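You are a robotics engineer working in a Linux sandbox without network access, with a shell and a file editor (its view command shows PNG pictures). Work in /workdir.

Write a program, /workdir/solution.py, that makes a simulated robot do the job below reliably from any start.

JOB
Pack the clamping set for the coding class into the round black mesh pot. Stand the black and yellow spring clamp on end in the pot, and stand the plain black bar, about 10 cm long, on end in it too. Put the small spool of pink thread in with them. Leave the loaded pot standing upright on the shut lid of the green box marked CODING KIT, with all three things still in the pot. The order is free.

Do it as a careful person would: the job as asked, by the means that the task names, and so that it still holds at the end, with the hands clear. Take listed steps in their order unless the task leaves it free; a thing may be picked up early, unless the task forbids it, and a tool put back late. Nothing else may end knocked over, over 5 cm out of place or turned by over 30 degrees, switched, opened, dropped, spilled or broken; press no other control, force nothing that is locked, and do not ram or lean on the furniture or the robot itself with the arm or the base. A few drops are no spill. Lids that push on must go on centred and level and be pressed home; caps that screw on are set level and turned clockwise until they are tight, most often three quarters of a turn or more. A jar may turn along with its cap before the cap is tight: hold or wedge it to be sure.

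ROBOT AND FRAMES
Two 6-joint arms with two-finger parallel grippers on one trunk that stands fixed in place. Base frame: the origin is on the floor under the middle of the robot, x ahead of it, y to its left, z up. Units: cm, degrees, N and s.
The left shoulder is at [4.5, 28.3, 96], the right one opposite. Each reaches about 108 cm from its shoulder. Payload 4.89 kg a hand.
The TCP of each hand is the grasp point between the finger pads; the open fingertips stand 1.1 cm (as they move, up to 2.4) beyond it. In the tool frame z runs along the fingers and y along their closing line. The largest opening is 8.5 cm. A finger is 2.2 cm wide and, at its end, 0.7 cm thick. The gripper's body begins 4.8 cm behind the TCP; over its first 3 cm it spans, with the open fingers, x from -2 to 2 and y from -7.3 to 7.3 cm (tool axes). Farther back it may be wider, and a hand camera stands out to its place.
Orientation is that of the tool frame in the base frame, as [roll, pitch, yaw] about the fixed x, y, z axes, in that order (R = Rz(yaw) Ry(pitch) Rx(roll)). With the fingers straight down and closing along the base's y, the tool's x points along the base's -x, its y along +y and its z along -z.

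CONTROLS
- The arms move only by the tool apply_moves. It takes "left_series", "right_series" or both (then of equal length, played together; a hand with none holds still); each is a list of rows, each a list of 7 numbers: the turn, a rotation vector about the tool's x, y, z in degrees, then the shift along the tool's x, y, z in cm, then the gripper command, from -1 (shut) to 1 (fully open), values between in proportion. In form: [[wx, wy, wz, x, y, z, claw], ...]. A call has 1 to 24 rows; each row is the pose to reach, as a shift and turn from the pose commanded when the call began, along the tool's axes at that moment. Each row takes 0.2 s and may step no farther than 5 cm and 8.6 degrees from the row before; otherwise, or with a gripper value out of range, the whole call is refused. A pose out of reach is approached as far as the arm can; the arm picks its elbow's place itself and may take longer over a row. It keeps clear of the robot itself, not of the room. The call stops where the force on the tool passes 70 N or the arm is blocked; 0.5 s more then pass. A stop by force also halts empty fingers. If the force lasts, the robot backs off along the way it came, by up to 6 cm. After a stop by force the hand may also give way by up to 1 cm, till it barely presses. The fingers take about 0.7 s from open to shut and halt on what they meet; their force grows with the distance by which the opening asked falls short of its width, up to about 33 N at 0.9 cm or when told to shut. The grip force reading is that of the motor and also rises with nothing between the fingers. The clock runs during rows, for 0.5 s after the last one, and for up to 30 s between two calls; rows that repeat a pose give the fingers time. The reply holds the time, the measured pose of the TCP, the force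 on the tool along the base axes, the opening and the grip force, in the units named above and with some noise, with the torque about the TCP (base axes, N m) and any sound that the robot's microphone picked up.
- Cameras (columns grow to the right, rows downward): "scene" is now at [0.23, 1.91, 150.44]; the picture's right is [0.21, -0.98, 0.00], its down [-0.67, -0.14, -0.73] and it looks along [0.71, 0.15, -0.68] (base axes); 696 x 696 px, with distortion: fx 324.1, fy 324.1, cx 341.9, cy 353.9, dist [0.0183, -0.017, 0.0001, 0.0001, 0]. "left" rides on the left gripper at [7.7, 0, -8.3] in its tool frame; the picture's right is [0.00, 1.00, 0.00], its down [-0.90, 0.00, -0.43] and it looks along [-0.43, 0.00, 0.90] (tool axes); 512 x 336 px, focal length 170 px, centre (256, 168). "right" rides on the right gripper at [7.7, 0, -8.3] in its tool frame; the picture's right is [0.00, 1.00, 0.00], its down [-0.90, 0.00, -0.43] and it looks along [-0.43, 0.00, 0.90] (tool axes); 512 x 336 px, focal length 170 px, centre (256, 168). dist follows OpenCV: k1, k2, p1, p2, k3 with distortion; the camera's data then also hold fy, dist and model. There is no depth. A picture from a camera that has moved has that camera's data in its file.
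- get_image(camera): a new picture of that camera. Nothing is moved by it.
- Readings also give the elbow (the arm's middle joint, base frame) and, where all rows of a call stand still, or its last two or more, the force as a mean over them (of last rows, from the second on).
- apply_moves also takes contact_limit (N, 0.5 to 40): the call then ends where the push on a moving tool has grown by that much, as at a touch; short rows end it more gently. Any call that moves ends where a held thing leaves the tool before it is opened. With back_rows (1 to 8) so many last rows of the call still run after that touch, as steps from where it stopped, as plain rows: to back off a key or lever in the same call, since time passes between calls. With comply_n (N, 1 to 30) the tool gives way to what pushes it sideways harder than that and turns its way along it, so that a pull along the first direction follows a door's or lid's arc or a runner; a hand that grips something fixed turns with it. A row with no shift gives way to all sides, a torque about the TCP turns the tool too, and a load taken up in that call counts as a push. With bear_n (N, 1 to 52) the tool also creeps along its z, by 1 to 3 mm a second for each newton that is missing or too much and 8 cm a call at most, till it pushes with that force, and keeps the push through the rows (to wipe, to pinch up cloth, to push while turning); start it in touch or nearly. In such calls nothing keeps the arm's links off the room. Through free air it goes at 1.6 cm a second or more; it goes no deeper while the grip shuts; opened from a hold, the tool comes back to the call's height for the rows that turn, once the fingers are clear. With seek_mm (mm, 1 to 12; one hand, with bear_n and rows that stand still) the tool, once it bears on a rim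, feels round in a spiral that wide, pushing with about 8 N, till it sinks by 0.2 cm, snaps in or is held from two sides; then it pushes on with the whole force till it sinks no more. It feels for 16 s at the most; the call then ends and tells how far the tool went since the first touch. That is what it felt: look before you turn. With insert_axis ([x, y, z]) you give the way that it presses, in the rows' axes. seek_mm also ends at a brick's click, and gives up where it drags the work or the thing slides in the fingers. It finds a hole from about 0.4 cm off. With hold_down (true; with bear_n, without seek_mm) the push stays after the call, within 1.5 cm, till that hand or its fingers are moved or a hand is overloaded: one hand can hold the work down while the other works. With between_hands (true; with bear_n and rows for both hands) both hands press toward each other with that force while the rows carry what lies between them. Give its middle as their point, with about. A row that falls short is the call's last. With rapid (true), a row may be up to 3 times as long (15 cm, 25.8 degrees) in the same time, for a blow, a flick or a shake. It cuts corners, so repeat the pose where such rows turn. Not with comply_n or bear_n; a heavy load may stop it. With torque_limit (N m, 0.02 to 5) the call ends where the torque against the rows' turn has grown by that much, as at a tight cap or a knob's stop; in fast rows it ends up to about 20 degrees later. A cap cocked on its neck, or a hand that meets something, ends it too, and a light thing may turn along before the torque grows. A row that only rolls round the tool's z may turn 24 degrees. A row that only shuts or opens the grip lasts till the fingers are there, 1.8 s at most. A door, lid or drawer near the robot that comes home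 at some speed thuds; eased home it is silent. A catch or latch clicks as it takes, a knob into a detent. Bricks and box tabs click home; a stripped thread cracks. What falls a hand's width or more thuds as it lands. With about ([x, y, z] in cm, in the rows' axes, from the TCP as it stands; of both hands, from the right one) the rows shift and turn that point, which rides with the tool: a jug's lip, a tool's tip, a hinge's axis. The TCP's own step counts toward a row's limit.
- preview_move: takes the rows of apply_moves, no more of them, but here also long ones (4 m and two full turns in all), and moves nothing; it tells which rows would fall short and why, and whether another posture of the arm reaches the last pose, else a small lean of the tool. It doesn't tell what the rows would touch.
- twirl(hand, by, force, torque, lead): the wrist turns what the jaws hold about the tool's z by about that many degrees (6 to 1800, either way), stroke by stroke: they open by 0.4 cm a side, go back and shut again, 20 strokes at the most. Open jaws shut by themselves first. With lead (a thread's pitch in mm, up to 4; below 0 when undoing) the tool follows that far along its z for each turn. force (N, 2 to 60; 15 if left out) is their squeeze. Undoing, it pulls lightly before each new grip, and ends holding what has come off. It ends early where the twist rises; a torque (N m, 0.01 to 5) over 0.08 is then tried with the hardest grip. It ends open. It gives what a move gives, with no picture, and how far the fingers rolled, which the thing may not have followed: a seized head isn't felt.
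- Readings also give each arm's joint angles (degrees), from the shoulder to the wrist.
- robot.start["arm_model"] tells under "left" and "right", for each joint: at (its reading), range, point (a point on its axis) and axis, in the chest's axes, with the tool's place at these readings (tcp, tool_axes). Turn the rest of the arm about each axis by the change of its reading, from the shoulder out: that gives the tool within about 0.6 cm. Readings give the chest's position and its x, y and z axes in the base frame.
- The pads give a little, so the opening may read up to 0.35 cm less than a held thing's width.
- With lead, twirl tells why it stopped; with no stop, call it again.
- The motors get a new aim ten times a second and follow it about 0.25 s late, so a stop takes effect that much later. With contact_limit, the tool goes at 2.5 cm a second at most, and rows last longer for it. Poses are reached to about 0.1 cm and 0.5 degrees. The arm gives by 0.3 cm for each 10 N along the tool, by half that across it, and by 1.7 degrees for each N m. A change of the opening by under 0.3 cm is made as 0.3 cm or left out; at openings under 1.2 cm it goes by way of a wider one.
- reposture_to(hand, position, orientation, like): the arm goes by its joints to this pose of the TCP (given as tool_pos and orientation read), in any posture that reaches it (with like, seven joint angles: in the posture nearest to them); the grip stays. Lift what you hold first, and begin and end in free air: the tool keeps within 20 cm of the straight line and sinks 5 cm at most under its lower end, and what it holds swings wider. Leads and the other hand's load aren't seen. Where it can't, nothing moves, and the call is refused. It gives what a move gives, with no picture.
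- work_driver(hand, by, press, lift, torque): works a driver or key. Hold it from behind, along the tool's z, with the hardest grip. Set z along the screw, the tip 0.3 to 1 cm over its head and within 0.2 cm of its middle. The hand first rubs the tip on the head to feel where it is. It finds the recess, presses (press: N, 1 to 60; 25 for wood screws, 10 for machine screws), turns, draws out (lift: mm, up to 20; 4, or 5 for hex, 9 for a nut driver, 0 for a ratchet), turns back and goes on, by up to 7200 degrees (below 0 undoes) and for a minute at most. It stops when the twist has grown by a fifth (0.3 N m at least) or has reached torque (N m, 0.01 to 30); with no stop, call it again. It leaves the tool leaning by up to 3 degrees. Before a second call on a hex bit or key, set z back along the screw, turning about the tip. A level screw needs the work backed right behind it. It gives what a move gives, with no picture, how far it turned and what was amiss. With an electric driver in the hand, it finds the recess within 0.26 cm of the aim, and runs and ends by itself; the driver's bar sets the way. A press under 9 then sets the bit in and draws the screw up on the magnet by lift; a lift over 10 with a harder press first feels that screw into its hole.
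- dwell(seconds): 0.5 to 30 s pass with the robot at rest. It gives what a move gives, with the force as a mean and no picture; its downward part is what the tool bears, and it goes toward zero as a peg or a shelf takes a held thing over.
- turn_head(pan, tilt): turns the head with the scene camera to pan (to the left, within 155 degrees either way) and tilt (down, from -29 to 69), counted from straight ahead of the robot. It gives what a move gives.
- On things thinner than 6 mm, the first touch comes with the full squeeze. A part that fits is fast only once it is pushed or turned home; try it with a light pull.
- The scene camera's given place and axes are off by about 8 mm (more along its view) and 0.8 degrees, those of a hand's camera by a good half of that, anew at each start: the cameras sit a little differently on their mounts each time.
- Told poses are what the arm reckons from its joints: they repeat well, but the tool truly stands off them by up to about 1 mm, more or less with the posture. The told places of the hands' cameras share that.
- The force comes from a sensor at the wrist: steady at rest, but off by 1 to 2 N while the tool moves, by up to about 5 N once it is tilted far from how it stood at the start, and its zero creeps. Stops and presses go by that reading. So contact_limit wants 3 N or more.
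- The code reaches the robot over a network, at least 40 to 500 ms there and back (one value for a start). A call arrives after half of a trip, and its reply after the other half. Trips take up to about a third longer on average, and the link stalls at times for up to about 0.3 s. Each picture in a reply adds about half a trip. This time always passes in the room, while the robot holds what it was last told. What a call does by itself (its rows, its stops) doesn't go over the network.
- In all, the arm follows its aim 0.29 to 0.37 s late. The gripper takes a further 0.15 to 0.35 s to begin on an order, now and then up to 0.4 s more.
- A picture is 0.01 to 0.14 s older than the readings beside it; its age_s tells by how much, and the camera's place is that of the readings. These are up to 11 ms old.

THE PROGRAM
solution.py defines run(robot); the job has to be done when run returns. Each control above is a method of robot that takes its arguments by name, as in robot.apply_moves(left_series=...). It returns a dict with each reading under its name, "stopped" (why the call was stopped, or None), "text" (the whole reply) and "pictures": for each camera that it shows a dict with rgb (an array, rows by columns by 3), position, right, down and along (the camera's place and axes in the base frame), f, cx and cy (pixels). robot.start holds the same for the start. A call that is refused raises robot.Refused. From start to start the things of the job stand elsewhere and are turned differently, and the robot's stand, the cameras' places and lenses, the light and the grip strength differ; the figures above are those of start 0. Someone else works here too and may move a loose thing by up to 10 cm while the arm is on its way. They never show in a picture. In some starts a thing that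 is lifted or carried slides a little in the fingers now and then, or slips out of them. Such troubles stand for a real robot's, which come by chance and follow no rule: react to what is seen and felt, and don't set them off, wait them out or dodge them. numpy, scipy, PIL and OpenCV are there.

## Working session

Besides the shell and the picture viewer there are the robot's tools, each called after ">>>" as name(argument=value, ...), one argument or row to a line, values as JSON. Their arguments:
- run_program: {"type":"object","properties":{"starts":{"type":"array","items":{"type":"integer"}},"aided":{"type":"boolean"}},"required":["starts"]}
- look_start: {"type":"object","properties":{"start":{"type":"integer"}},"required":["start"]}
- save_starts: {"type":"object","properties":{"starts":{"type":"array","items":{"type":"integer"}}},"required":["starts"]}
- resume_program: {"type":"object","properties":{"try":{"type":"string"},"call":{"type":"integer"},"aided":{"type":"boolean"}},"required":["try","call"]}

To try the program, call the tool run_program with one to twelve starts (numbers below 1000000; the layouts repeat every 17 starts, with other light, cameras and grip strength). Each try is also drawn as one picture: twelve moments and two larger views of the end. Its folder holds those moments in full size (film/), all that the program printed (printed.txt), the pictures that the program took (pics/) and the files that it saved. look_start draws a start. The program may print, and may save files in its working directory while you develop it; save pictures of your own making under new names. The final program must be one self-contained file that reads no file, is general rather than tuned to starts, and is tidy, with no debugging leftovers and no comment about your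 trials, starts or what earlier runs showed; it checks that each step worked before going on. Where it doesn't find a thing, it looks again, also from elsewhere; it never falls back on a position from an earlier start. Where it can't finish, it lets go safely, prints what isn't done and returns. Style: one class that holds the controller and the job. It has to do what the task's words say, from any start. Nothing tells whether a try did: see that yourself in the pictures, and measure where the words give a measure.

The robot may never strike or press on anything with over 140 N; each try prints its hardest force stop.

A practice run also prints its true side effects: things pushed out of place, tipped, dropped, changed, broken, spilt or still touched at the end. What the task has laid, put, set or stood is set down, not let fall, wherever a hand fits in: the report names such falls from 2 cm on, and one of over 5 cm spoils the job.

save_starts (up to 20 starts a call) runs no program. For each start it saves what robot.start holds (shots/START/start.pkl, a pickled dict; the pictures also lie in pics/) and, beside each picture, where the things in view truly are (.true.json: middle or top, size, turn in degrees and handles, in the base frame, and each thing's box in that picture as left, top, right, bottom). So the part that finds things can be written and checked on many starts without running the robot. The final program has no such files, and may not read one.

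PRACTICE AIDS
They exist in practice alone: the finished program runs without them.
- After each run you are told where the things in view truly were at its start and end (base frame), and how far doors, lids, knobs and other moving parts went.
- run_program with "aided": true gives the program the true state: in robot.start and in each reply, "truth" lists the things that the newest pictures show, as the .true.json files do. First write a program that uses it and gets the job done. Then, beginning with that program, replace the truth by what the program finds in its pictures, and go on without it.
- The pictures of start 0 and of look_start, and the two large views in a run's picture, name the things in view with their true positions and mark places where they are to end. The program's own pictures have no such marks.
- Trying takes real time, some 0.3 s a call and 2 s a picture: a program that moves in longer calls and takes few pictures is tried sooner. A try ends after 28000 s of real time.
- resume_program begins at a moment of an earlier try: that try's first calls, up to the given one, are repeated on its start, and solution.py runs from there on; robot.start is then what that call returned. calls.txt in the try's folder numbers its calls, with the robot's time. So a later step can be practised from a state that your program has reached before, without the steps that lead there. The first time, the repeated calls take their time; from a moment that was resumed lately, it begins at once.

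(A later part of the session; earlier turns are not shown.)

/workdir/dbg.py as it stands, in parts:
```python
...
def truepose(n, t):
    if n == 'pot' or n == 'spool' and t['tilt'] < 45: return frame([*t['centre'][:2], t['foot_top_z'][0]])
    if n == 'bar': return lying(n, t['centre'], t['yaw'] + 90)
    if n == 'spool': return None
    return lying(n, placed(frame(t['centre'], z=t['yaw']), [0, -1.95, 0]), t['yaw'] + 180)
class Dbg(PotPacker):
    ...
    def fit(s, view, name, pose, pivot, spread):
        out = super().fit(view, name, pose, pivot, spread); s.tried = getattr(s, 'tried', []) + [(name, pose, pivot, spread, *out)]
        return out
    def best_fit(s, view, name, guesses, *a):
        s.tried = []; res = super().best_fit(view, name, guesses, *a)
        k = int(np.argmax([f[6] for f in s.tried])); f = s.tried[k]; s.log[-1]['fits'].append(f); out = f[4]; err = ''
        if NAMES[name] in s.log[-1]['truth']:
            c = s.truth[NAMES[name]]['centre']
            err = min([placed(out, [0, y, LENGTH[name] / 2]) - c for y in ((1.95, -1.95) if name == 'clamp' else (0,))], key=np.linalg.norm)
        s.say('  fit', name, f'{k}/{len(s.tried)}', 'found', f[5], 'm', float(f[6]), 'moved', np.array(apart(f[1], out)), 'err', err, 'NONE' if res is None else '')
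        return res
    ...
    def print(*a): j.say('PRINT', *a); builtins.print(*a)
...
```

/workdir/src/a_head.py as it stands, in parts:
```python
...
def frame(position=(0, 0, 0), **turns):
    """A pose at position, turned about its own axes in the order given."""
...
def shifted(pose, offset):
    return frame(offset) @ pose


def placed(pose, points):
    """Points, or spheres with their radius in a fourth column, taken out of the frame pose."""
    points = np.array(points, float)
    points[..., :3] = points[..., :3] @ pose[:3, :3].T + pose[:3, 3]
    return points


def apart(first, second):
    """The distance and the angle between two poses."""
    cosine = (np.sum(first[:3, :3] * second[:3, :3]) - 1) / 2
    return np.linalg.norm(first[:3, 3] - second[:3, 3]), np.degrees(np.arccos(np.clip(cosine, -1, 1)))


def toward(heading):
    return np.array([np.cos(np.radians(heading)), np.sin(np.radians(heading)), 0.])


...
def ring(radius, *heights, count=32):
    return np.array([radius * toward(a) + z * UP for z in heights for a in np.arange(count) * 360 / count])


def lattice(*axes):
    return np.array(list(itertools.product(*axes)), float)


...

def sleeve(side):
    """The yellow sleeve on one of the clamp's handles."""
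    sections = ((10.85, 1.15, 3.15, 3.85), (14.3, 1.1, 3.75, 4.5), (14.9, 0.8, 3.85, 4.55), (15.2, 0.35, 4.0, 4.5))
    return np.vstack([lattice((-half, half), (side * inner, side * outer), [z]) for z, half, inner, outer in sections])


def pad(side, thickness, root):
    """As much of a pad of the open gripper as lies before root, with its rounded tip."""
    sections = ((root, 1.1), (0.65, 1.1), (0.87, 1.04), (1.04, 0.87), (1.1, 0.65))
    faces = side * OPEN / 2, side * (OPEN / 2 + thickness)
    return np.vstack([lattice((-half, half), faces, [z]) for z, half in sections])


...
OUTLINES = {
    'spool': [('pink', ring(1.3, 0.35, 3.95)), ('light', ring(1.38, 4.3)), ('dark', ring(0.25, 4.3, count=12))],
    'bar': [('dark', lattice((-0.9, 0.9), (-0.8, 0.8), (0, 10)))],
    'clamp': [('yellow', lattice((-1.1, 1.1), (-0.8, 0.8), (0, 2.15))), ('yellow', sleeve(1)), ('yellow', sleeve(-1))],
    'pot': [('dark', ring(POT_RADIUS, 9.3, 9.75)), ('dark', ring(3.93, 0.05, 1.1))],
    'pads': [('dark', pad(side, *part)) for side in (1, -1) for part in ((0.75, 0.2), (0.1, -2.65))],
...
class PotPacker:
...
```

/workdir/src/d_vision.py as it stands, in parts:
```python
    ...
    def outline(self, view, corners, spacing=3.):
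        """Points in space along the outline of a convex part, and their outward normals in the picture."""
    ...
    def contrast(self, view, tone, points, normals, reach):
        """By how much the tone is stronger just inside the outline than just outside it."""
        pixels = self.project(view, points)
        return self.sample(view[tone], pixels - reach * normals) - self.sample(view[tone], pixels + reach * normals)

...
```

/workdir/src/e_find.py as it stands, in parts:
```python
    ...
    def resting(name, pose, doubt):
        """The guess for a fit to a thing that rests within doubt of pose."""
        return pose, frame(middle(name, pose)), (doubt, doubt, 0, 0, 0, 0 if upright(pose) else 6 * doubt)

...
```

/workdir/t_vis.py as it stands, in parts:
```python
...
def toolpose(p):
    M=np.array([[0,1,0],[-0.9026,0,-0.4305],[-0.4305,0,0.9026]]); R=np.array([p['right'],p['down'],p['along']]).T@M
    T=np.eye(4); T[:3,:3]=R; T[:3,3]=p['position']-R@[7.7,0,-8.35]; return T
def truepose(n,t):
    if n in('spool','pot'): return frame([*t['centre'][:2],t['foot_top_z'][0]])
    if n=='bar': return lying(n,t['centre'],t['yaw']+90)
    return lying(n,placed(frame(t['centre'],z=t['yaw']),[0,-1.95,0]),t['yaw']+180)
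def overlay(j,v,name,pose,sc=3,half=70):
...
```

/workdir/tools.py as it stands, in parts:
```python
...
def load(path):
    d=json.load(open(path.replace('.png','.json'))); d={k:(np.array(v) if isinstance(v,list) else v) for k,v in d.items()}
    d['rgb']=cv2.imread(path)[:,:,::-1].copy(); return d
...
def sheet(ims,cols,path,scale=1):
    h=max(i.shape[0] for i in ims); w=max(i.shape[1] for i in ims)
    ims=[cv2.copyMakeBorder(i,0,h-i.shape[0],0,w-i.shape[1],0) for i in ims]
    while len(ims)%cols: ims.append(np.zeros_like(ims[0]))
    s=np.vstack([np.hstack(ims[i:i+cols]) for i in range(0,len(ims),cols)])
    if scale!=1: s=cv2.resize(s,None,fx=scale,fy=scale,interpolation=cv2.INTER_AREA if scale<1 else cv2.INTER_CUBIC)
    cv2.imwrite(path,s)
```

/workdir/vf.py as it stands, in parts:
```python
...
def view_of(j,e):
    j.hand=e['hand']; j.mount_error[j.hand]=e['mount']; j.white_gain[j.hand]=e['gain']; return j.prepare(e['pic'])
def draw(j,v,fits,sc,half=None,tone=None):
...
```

View /workdir/v/a.png

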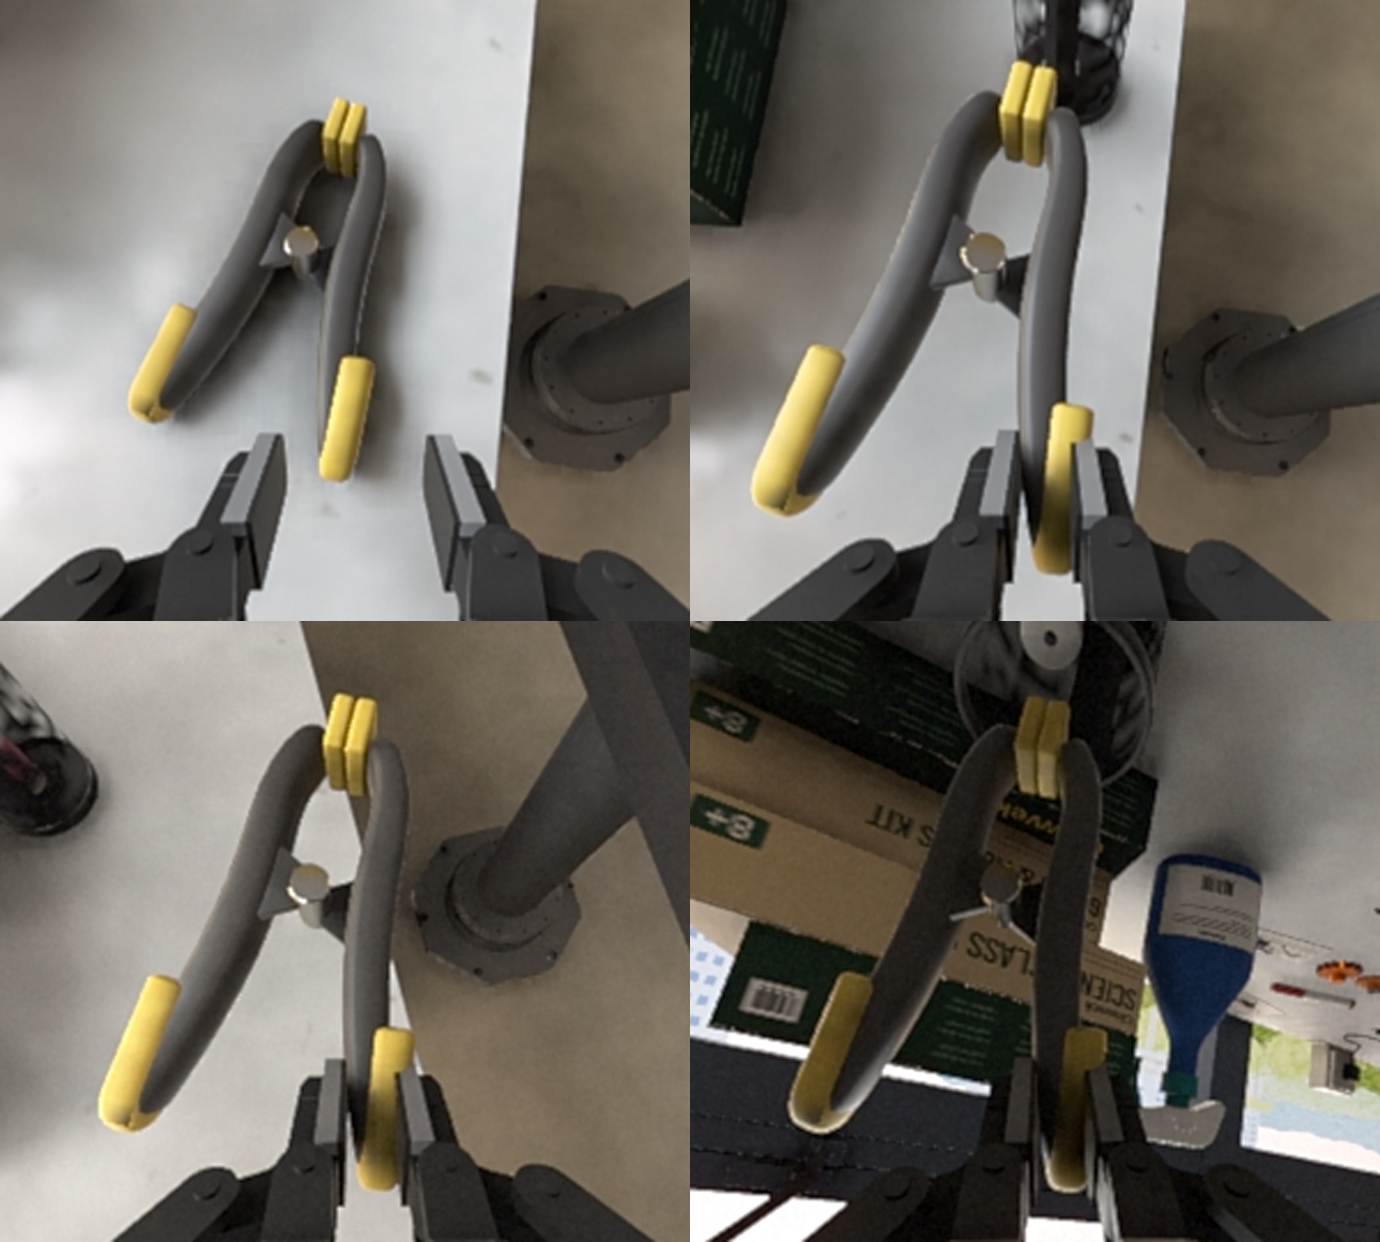

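```bash
cd /workdir && cat > tr.sh <<'E'
#!/bin/bash
# tr.sh RUN FROM N : compact trace from the first line matching FROM
sed -n "/$2/,\$p" runs/$1/trace.txt | sed 's/, /,/g; s/ t0 z81.[59]//g; s/ cpu.*//; s/pack\///; s/found //' | cut -c1-190 | head -$3
E
chmod +x tr.sh; ./tr.sh 011_start6 "PIC 43" 14; echo; ./tr.sh 011_start5 "PIC 44" 14; echo; ./tr.sh 011_start7 "PIC 23" 2;  ./tr.sh 011_start7 "PIC 72" 9; python3 vf.py 3 011_start6 x1 22 44 011_start5 44 011_start7 26 27 72
```

```text
 222.4 PIC 43 take spool:[72.8,4.8,84.0] pot:[72.1,5.7,86.4] bar:[73.4,7.3,86.9] t90 z81.9 clamp:[72.4,29.3,96.7] t1 z95.4
 222.4   fit clamp 7/13 [0.44,0.88,0.41] m 0.45 moved [1.16,4.07] err [0.32,0.24,0.47] 
 222.4 plan clamp left tilt 79.94 slot 10.0
 230.2 PIC 44 insert spool:[72.8,4.8,84.0] pot:[72.1,5.7,86.4] bar:[73.4,7.3,86.9] t90 z81.9 clamp:[72.5,3.7,100.4] t90 z92.8
 230.2   fit clamp 11/13 [0.03,0.67,0.87] m 0.29 moved [1.54,5.56] err [-5.33,0.71,3.06] NONE
 230.2   fit pot 0/1 [0.1,0.01] m 0.01 moved [0.48,0.0] err [-0.31,0.42,0.0] NONE
 230.2   CHEAT pot
 236.4   STOP left touch short [-0.03,0.01,2.1] F [-0.9,-0.2,1.5] op 1.52 z 104.91
 236.4 PRINT Setback: the clamp has caught on the rim.
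 239.6 plan clamp left tilt 79.94 slot 10.0
 241.4 PIC 45 insert spool:[72.8,4.8,84.0] pot:[72.1,5.7,86.4] bar:[73.4,7.3,86.9] t90 z81.9 clamp:[72.6,3.7,100.3] t90 z92.7
 241.4   fit clamp 11/13 [0.06,0.64,0.85] m 0.29 moved [1.6,6.24] err [-5.45,0.71,3.09] NONE
 241.4   fit pot 0/1 [0.1,0.01] m 0.01 moved [0.7,0.0] err [-0.69,0.12,0.0] NONE
 241.4   CHEAT pot

 231.9 PIC 44 insert spool:[49.9,10.5,84.0] pot:[49.3,11.1,86.4] bar:[49.4,13.1,86.9] t90 z81.9 clamp:[49.9,8.6,101.0] t86 z93.3
 231.9   fit clamp 9/13 [0.17,0.96,0.41] m 0.3 moved [1.37,7.04] err [-1.67,-1.45,0.62] NONE
 231.9   fit pot 0/1 [0.34,0.06] m 0.06 moved [0.51,0.0] err [-0.1,0.36,0.0] NONE
 231.9   CHEAT pot
 242.3   STOP left touch short [-0.0,0.07,3.01] F [4.5,-1.1,-1.3] op 1.55 z 99.54
 246.6   STOP left touch short [0.02,-0.01,2.9] F [5.0,-1.6,-1.2] op 1.55 z 99.49
 250.7   STOP left touch short [0.01,-0.06,2.99] F [5.1,-1.5,-1.2] op 1.55 z 99.55
 254.9   STOP left touch short [0.01,0.04,2.99] F [5.0,-1.9,-1.1] op 1.55 z 99.52
 259.1   STOP left touch short [0.01,-0.0,3.02] F [4.4,-1.5,-1.2] op 1.55 z 99.49
 263.6   STOP left touch short [-0.02,-0.01,2.95] F [4.5,-1.2,-0.6] op 1.55 z 99.51
 264.8 PRINT Setback: the clamp does not get to the floor of the pot.
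 268.3 plan clamp left tilt 76.37 slot 40.0
 269.9 PIC 45 insert spool:[49.0,9.5,84.0] pot:[48.5,10.1,86.4] bar:[48.8,12.2,86.9] t90 z81.9 clamp:[50.1,8.6,100.8] t87 z93.0
 269.9   fit clamp 6/13 [0.63,0.57,0.38] m 0.28 moved [0.47,3.7] err [-0.05,0.32,-0.23] 

 120.9 PIC 23 inspect_pot spool:[63.5,10.6,84.0] pot:[63.3,12.1,86.4]
 120.9   fit pot 0/1 [0.71,0.79] m 0.2 moved [0.05,0.0] err [-0.04,-0.07,0.0] 
 843.8 PIC 72 insert spool:[63.5,10.6,84.0] pot:[63.5,12.3,86.4] bar:[64.1,13.9,87.0] t79 z81.9 clamp:[61.9,11.0,100.8] t83 z93.2
 843.8   fit clamp 6/13 [0.92,0.52,0.54] m 0.37 moved [0.25,2.08] err [0.32,-0.23,-0.07] 
 843.8   fit pot 0/1 [0.34,0.23] m 0.08 moved [0.17,0.0] err [0.06,-0.29,0.0] NONE
 843.8   CHEAT pot
 850.3   STOP left touch short [0.14,-0.09,0.54] F [-2.2,0.0,-2.8] op 1.5 z 104.51
 850.3 PRINT Setback: the clamp has caught on the rim.
 854.0 plan clamp left tilt 57.8 slot -30.0
 856.0 PIC 73 insert spool:[63.5,11.1,84.0] pot:[63.6,12.8,86.4] bar:[64.3,14.4,87.0] t79 z81.9 clamp:[61.8,11.1,100.8] t84 z93.1
 856.0   fit clamp 6/13 [0.9,0.48,0.54] m 0.36 moved [0.22,1.16] err [0.37,-0.22,-0.17] 
```

View /workdir/v/a.png

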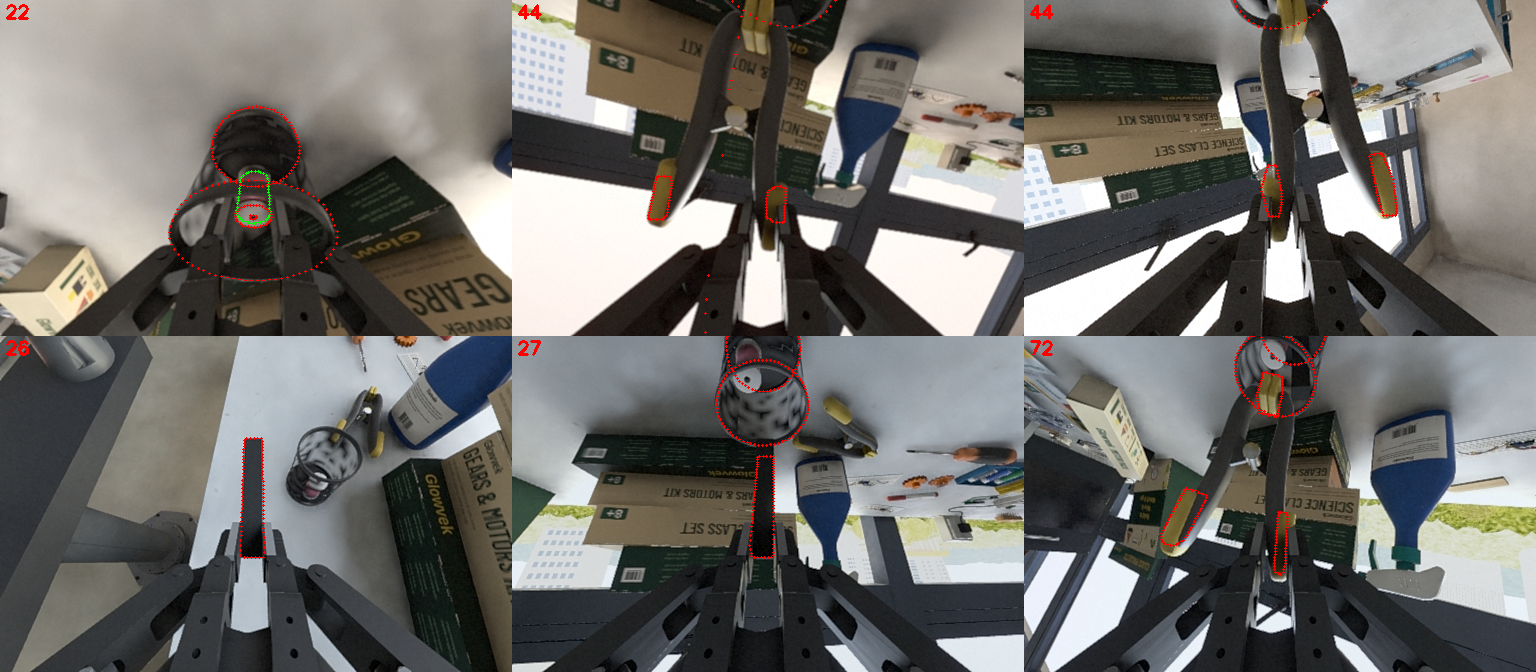

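```bash
cd /workdir && cat > ds.py <<'E'
from t_vis import *
from vf import view_of, draw
J=PotPacker(Fake)
def entries(runs, want):
    for d in runs:
        L=pickle.load(open(f'runs/{d}/log.pkl','rb'))['log']; hold0=None; last=None
        for i,e in enumerate(L):
            if e['load']!=last or e['tag'].endswith('take') and e['load']: hold0=e['hold']
            last=e['load']; e['hold0']=hold0; e['id']=f'{d.split("_")[0]}_{d.split("start")[1]}:{i}'
            if want(e): e['view']=view_of(J,e); yield e
R1=[f'011_start{s}' for s in (0,3,4,5,6,7)]+[f'008_start{s}' for s in (0,1,2)]
def score(v,parts,pose,reach=1.2):
    return [J.contrast(v,t,*J.outline(v,placed(pose,c),2.),reach).mean() for t,c in parts]
E
cat > o_clamp.py <<'E'
from ds import *
import t_vis
from scipy.optimize import minimize
def parts(p):
    nx,ny,nz0,nz1, z0,x0,i0,o0, z1,x1,i1,o1, z2,x2,i2,o2, z3,x3,i3,o3, dep=p
    def sl(s): return np.vstack([lattice(xs,(s*i,s*o),[z]) for z,xs,i,o in ((z0,(-x0,-x0+dep),i0,o0),(z1,(-x1,-x1+dep),i1,o1),(z2,(-x2,),i2,o2),(z3,(-x3,),i3,o3))])
    return [('yellow',lattice((-nx,nx),(-ny,ny),(nz0,nz1))),('yellow',sl(1)),('yellow',sl(-1))]
p=np.array([1.1,.8,0,2.15, 10.85,1.15,3.15,3.85, 14.3,1.1,3.75,4.5, 14.9,.8,3.85,4.55, 15.2,.2,4.0,4.5, .3])
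E=list(entries(R1,lambda e:e['tag'].endswith('take') and e['fits'] and e['fits'][0][0]=='clamp' and e['load'] is None))
H=list(entries(R1,lambda e:e['load']=='clamp' and e['tag'].endswith('take') and e['id']!='008_0:31'))
for e in E: e['pose']=e['fits'][0][4]
for e in H: e['pose']=toolpose(e['pic'])@e['hold0']
print(len(E),len(H))
for it in range(6):
    t_vis.OUTLINES['clamp']=parts(p)
    for e in E: e['pose']=J.fit(e['view'],'clamp',*J.resting('clamp',e['pose'],.2))[0]
    for e in H: e['pose']=J.fit(e['view'],'clamp',e['pose'],e['pose']@frame([0,0,12]),(.1,.15,.2,2,2,2))[0]
    def f(q): P=parts(q); return -np.mean([score(e['view'],P,e['pose']) for e in E+H])+.02*np.sum((q-p)**2)
    b=f(p); r=minimize(f,p,method='Powell',options=dict(maxiter=2,xtol=.02,direc=np.eye(len(p))*.1)); p=r.x
    print(it,round(-b,3),round(-r.fun,3),np.round(p,2).tolist(),flush=True)
pickle.dump(p,open('clamp_p.pkl','wb'))
t_vis.OUTLINES['clamp']=parts(p)
for e in E+H:
    t=e['truth']['spring clamp']; q=np.linalg.inv(e['pose']); print(e['id'],np.round(placed(q,t['centre']),1).tolist(),np.round(placed(q,t['handles'][0]),1).tolist(),end='; ')
sheet([draw(J,e['view'],[('clamp',e['pose'])],2,125) for e in (E[0],E[1],E[7],H[0],H[1],H[3])],3,'v/a.png')
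E
time python3 o_clamp.py
```

```text
26 7Traceback (most recent call last):
  File "/workdir/o_clamp.py", line 19, in <module>
    b=f(p); r=minimize(f,p,method='Powell',options=dict(maxiter=2,xtol=.02,direc=np.eye(len(p))*.1)); p=r.x
  File "/workdir/o_clamp.py", line 18, in f
    def f(q): P=parts(q); return -np.mean([score(e['view'],P,e['pose']) for e in E+H])+.02*np.sum((q-p)**2)
                                           ~~~~~^^^^^^^^^^^^^^^^^^^^^^^
  File "/workdir/ds.py", line 13, in score
    return [J.contrast(v,t,*J.outline(v,placed(pose,c),2.),reach).mean() for t,c in parts]
            ~~~~~~~~~~^^^^^^^^^^^^^^^^^^^^^^^^^^^^^^^^^^^^^^^^^^^
  File "<string>", line 450, in contrast
  File "<string>", line 425, in sample
cv2.error: OpenCV(4.12.0) /io/opencv/modules/imgproc/src/imgwarp.cpp:1821: error: (-215:Assertion failed) ((map1.type() == CV_32FC2 || map1.type() == CV_16SC2) && map2.empty()) || (map1.type() == CV_32FC1 && map2.type() == CV_32FC1) in function 'remap'


real	0m7.151s
user	0m6.414s
sys	0m1.081s
```

View /workdir/v/a.png

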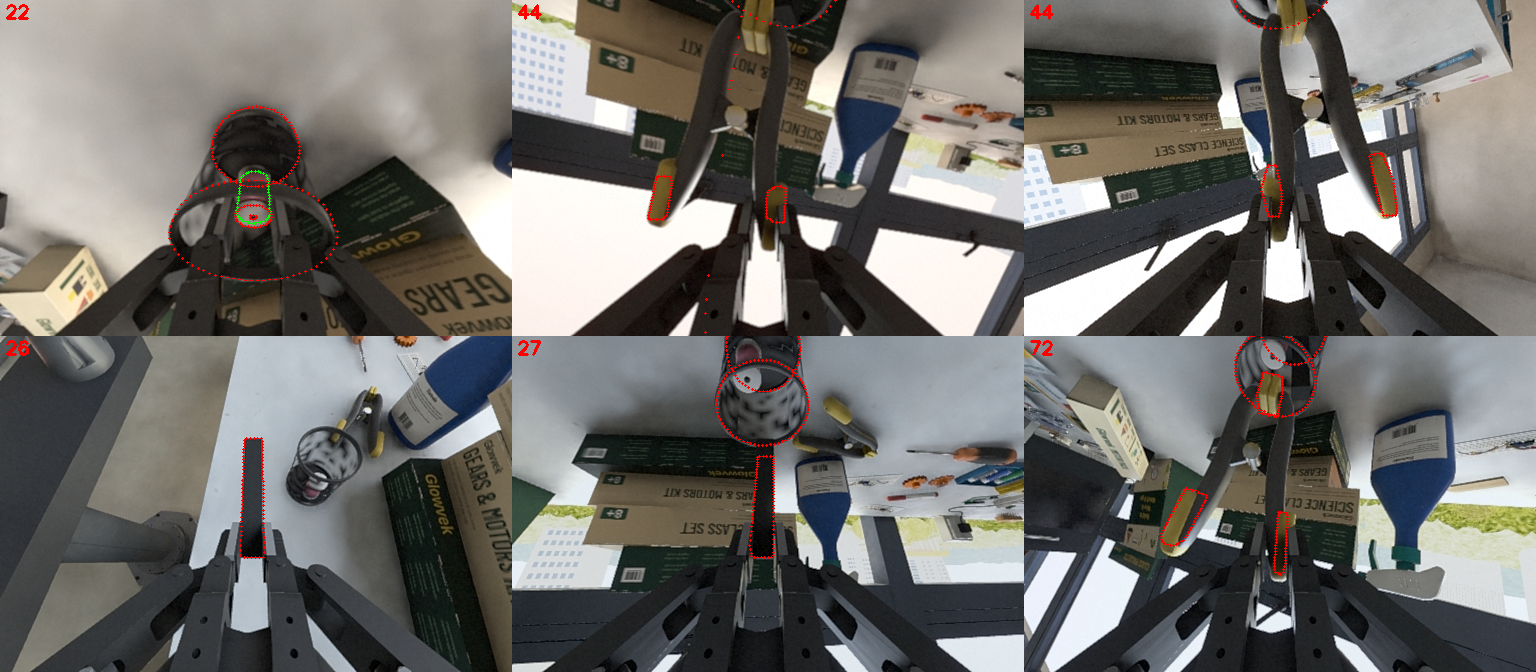

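```bash
cd /workdir && python3 - <<'E'
s=open('ds.py').read()
s=s.replace("    return [J.contrast(v,t,*J.outline(v,placed(pose,c),2.),reach).mean() for t,c in parts]","    return [J.contrast(v,t,P[None],N,reach).mean() for t,c in parts for P,N in [J.outline(v,placed(pose,c),2.)]]")
open('ds.py','w').write(s)
E
time python3 o_clamp.py
```

```text
26 7
0 0.418 0.489 [0.87, 0.74, 0.04, 1.98, 10.84, 1.24, 3.11, 3.99, 14.5, 0.94, 3.53, 4.49, 14.91, 0.78, 3.77, 4.46, 15.29, 0.18, 3.92, 4.38, 0.18]
1 0.534 0.548 [0.86, 0.72, 0.05, 1.95, 10.81, 1.16, 3.11, 4.02, 14.62, 0.94, 3.43, 4.48, 14.95, 0.71, 3.77, 4.46, 15.37, 0.26, 3.84, 4.35, 0.11]
2 0.556 0.565 [0.85, 0.69, 0.03, 1.96, 10.8, 1.03, 3.11, 4.08, 14.73, 0.95, 3.39, 4.47, 14.96, 0.71, 3.77, 4.46, 15.4, 0.31, 3.78, 4.3, 0.02]
3 0.573 0.58 [0.83, 0.68, 0.02, 1.96, 10.78, 0.97, 3.1, 4.09, 14.84, 0.96, 3.36, 4.45, 14.94, 0.62, 3.77, 4.5, 15.44, 0.32, 3.76, 4.27, 0.0]
4 0.583 0.586 [0.83, 0.67, 0.01, 1.96, 10.76, 0.94, 3.11, 4.1, 14.87, 0.97, 3.32, 4.43, 14.94, 0.56, 3.77, 4.53, 15.44, 0.32, 3.73, 4.26, 0.0]
5 0.588 0.59 [0.83, 0.67, 0.01, 1.96, 10.76, 0.91, 3.1, 4.1, 14.88, 1.02, 3.29, 4.39, 14.86, 0.47, 3.77, 4.55, 15.44, 0.35, 3.71, 4.26, 0.0]
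011_0:30 [0.0, -2.1, 7.6] [0.1, -0.0, 11.3]; 011_0:31 [0.0, -2.1, 7.5] [0.1, -0.0, 11.2]; 011_3:30 [0.0, -2.3, 7.8] [0.1, -0.2, 11.5]; 011_3:31 [0.0, -2.3, 7.8] [0.1, -0.2, 11.5]; 011_3:41 [0.0, -2.4, 7.9] [0.1, -0.3, 11.6]; 011_3:42 [0.0, -2.3, 7.9] [0.1, -0.3, 11.5]; 011_4:62 [-0.0, -2.2, 7.7] [0.1, 0.0, 11.3]; 011_4:63 [-0.0, -2.3, 7.6] [0.1, -0.1, 11.3]; 011_5:30 [0.0, -2.1, 7.8] [0.1, 0.2, 11.4]; 011_5:31 [0.0, -2.2, 7.7] [0.1, 0.1, 11.3]; 011_5:41 [0.0, -2.1, 7.9] [0.1, 0.2, 11.4]; 011_5:42 [0.0, -2.2, 7.8] [0.1, 0.1, 11.3]; 011_6:30 [0.0, -2.3, 7.8] [0.1, -0.1, 11.4]; 011_6:31 [0.0, -2.2, 7.7] [0.1, -0.1, 11.3]; 011_6:41 [0.0, -2.3, 7.8] [0.1, -0.1, 11.5]; 011_6:42 [0.0, -2.2, 7.8] [0.1, -0.0, 11.4]; 011_7:65 [-0.0, -2.2, 7.7] [0.1, -0.0, 11.4]; 011_7:66 [-0.0, -2.1, 7.7] [0.1, 0.1, 11.5]; 011_7:69 [0.0, -2.0, 7.6] [0.1, 0.1, 11.2]; 011_7:70 [0.0, -2.0, 7.6] [0.1, 0.1, 11.3]; 008_0:29 [0.0, -2.1, 7.6] [0.1, -0.0, 11.2]; 008_0:30 [0.0, -2.1, 7.6] [0.1, -0.1, 11.3]; 008_1:29 [0.0, -2.2, 7.8] [0.1, -0.1, 11.5]; 008_1:30 [0.0, -2.2, 7.8] [0.1, -0.1, 11.6]; 008_2:29 [0.0, -2.1, 7.4] [0.1, 0.1, 11.1]; 008_2:30 [0.0, -2.1, 7.5] [0.1, 0.1, 11.2]; 011_0:32 [-0.1, -2.1, 7.5] [0.0, 0.0, 11.3]; 011_3:43 [0.1, -2.4, 7.8] [0.1, -0.2, 11.4]; 011_4:64 [-0.0, -2.2, 7.6] [-0.0, -0.0, 11.2]; 011_5:43 [0.0, -2.3, 7.7] [0.0, -0.0, 11.3]; 011_6:43 [-0.1, -2.2, 7.7] [-0.1, 0.1, 11.3]; 011_7:67 [0.1, -2.2, 7.8] [0.2, 0.1, 11.4]; 011_7:71 [-0.3, -1.9, 7.8] [-0.5, 0.2, 11.4]; 
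real	2m3.055s
user	2m3.001s
sys	0m1.571s
```

View /workdir/v/a.png

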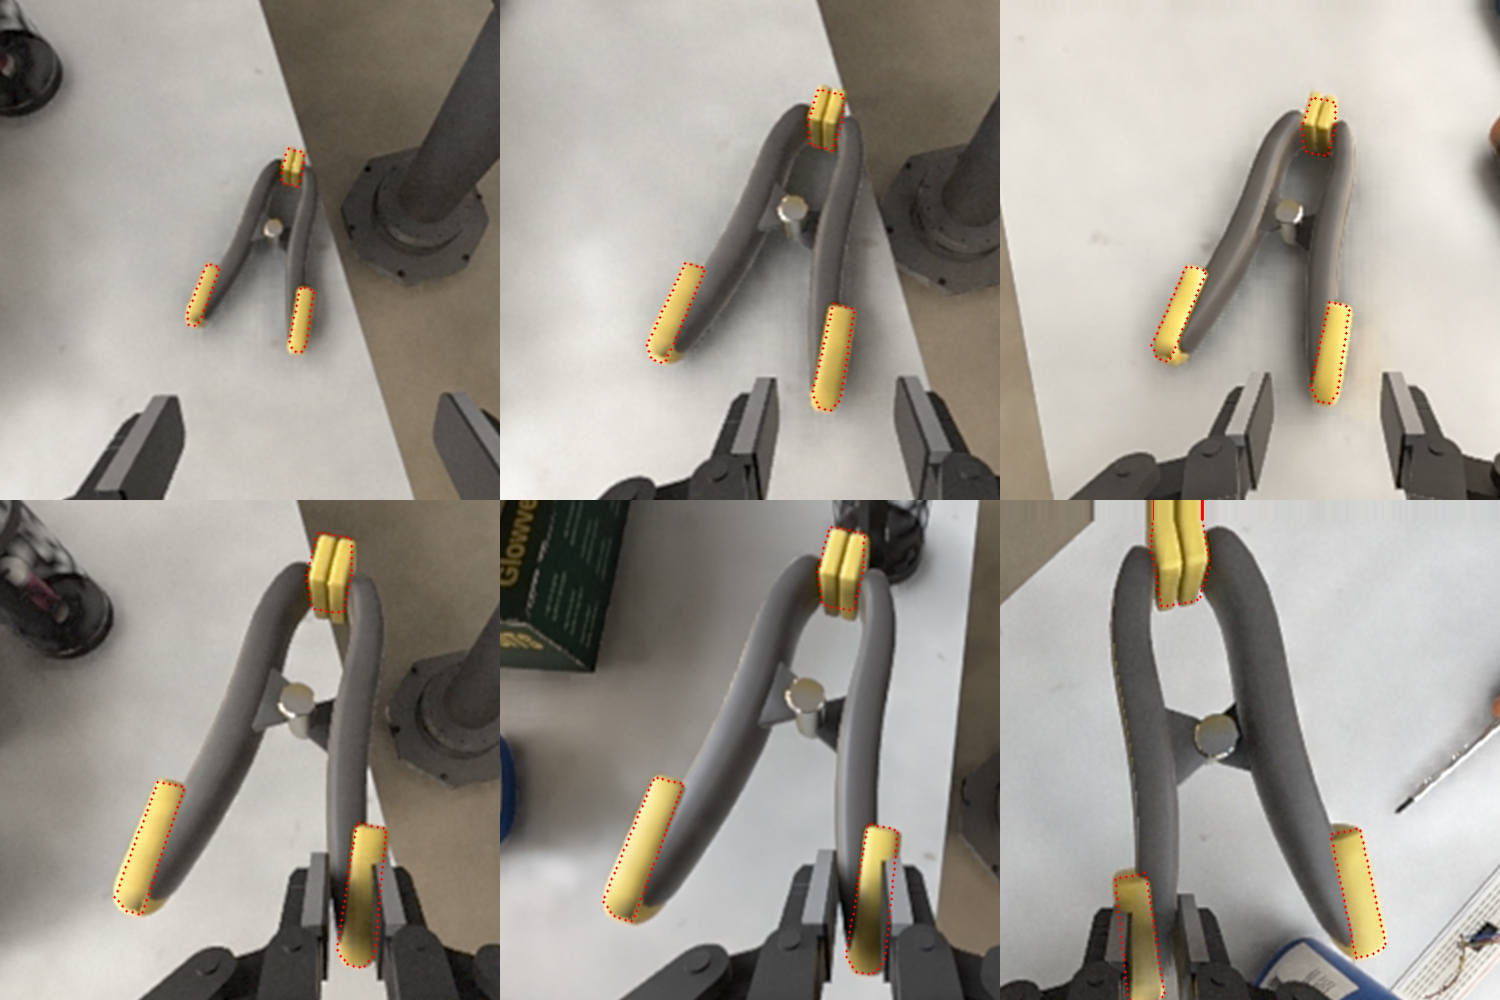

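```bash
cd /workdir && python3 - <<'E'
a=open('src/a_head.py').read()
s=a.index("def sleeve(side):"); e=a.index("def pad(")
a=a[:s]+'''def sleeve(side, faces):
    """The yellow sleeve on one of the clamp's handles, by its narrow faces toward -x, or toward both sides."""
    sections = ((10.77, 0.95, 3.1, 4.05), (14.85, 1., 3.35, 4.42), (14.9, 0.5, 3.77, 4.5), (15.4, 0.35, 3.72, 4.27))
    return np.vstack([lattice(np.multiply(faces, half), (side * inner, side * outer), [z])
                      for z, half, inner, outer in sections])


'''+a[e:]
a=a.replace("""    'clamp': [('yellow', lattice((-1.1, 1.1), (-0.8, 0.8), (0, 2.15))), ('yellow', sleeve(1)), ('yellow', sleeve(-1))],
""","""    'clamp': [('yellow', part) for part in (lattice((-0.85, 0.85), (-0.7, 0.7), (0, 2)), sleeve(1, [-1]), sleeve(-1, [-1]))],
    'handles': [('yellow', sleeve(side, (-1, 1))) for side in (1, -1)],
""")
open('src/a_head.py','w').write(a)
E
sed -i 's/\[0,-1.95,0\]/[0,-2.2,0]/; s/t\[.yaw.\]+180)/t["yaw"]+180)@frame([0,0,-.1])/' t_vis.py
sed -i 's/\[0, -1.95, 0\]/[0, -2.2, 0]/; s/(1.95, -1.95)/(2.2, -2.2)/' dbg.py
cat > o_pot.py <<'E'
from ds import *
import t_vis
def ok(e):
    t=e['truth'].get('pen pot')
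    if not t or t['tilt']>1 or t['foot_top_z'][0]>82 or 'sweep' in e['tag'] or 'survey' in e['tag'] or not any(f[0]=='pot' for f in e['fits']): return False
    if 'insert' in e['tag'] and e['load']!='spool' and e['aim'][2,3]>100: return False
    return True
E=list(entries(R1,ok)); print(len(E))
for e in E:
    v=e['view']; v['log']=-np.log(v['light']+.06).astype(np.float32)*.5
    e['kind']='ins' if ('insert' in e['tag'] or e['tag']=='pack') else 'side' if 'take' in e['tag'] else 'over'
rng=np.random.default_rng(0)
V={'cur':[('dark', ring(4, 9.3, 9.75)), ('dark', ring(3.93, 0.05, 1.1))],
   'log':[('log', ring(4, 9.3, 9.75)), ('log', ring(3.93, 0.05, 1.1))],
   'log3':[('log', ring(4, 9.3, 9.75)), ('log', ring(3.93, 0.05, 1.1)), ('log',ring(3.93,.05,9.6))],
   'dark3':[('dark', ring(4, 9.3, 9.75)), ('dark', ring(3.93, 0.05, 1.1)), ('dark',ring(3.93,.05,9.6))]}
for k in sys.argv[1:]:
    t_vis.OUTLINES['pot']=V[k]; rng=np.random.default_rng(0)
    for kind in ('over','side','ins'):
        err=[];T=[];F=[]
        for e in E:
            if e['kind']!=kind: continue
            tp=truepose('pot',e['truth']['pen pot'])
            p,f,m=J.fit(e['view'],'pot',*J.resting('pot',shifted(tp,[*rng.normal(0,.6,2),0]),.8)); err.append(apart(p,tp)[0]); T.append([*f,m])
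            p,f,m=J.fit(e['view'],'pot',*J.resting('pot',shifted(tp,toward(rng.uniform(0,360))*rng.uniform(3,8)),.8))
            if apart(p,tp)[0]>1: F.append([*f,m])
        print(k,kind,len(err),'err',np.round(np.percentile(err,[50,90,100]),2),'true min',np.round(np.min(T,0),2),'p10',np.round(np.percentile(T,10,axis=0),2),'false max',np.round(np.max(F,0),2),'p90',np.round(np.percentile(F,90,axis=0),2),flush=True)
E
(python3 o_pot.py cur log > /tmp/a.txt & python3 o_pot.py log3 dark3 > /tmp/b.txt; wait; cat /tmp/a.txt /tmp/b.txt)
```

```text
75
cur over 39 err [0.15 0.34 0.58] true min [0.07 0.42 0.09] p10 [0.34 0.46 0.11] false max [0.44 0.43 0.1 ] p90 [0.26 0.22 0.08]
cur side 12 err [0.17 0.25 0.29] true min [0.11 0.49 0.08] p10 [0.13 0.56 0.09] false max [0.28 0.17 0.07] p90 [0.28 0.16 0.07]
cur ins 24 err [0.13 0.32 1.12] true min [0.19 0.03 0.08] p10 [0.22 0.41 0.11] false max [0.33 0.4  0.13] p90 [0.3  0.27 0.1 ]
log over 39 err [0.15 0.33 0.46] true min [0.36 0.49 0.13] p10 [0.51 0.57 0.2 ] false max [0.49 0.37 0.11] p90 [0.33 0.26 0.08]
log side 12 err [0.15 0.28 0.31] true min [0.2  0.64 0.19] p10 [0.22 0.7  0.19] false max [0.49 0.38 0.18] p90 [0.48 0.35 0.17]
log ins 24 err [0.12 0.24 0.26] true min [0.16 0.46 0.15] p10 [0.26 0.69 0.2 ] false max [0.51 0.44 0.17] p90 [0.35 0.29 0.1 ]
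75
log3 over 39 err [0.15 0.26 0.4 ] true min [0.19 0.45 0.51 0.16] p10 [0.45 0.52 0.61 0.21] false max [0.57 0.37 0.45 0.14] p90 [0.31 0.23 0.34 0.09]
log3 side 12 err [0.16 0.28 0.32] true min [0.2  0.63 0.56 0.2 ] p10 [0.22 0.7  0.58 0.22] false max [0.44 0.66 0.67 0.18] p90 [0.43 0.43 0.57 0.15]
log3 ins 24 err [0.12 0.22 0.27] true min [0.19 0.44 0.57 0.18] p10 [0.25 0.69 0.62 0.21] false max [0.44 0.38 0.44 0.17] p90 [0.33 0.27 0.29 0.09]
dark3 over 39 err [0.16 0.29 0.4 ] true min [0.07 0.4  0.44 0.1 ] p10 [0.32 0.46 0.51 0.14] false max [0.4  0.45 0.43 0.09] p90 [0.24 0.27 0.26 0.07]
dark3 side 12 err [0.15 0.24 0.28] true min [0.11 0.49 0.36 0.09] p10 [0.13 0.56 0.38 0.1 ] false max [0.28 0.19 0.3  0.09] p90 [0.24 0.15 0.19 0.07]
dark3 ins 24 err [0.12 0.27 1.17] true min [0.13 0.03 0.11 0.08] p10 [0.19 0.4  0.43 0.12] false max [0.33 0.4  0.31 0.12] p90 [0.27 0.27 0.25 0.1 ]
```

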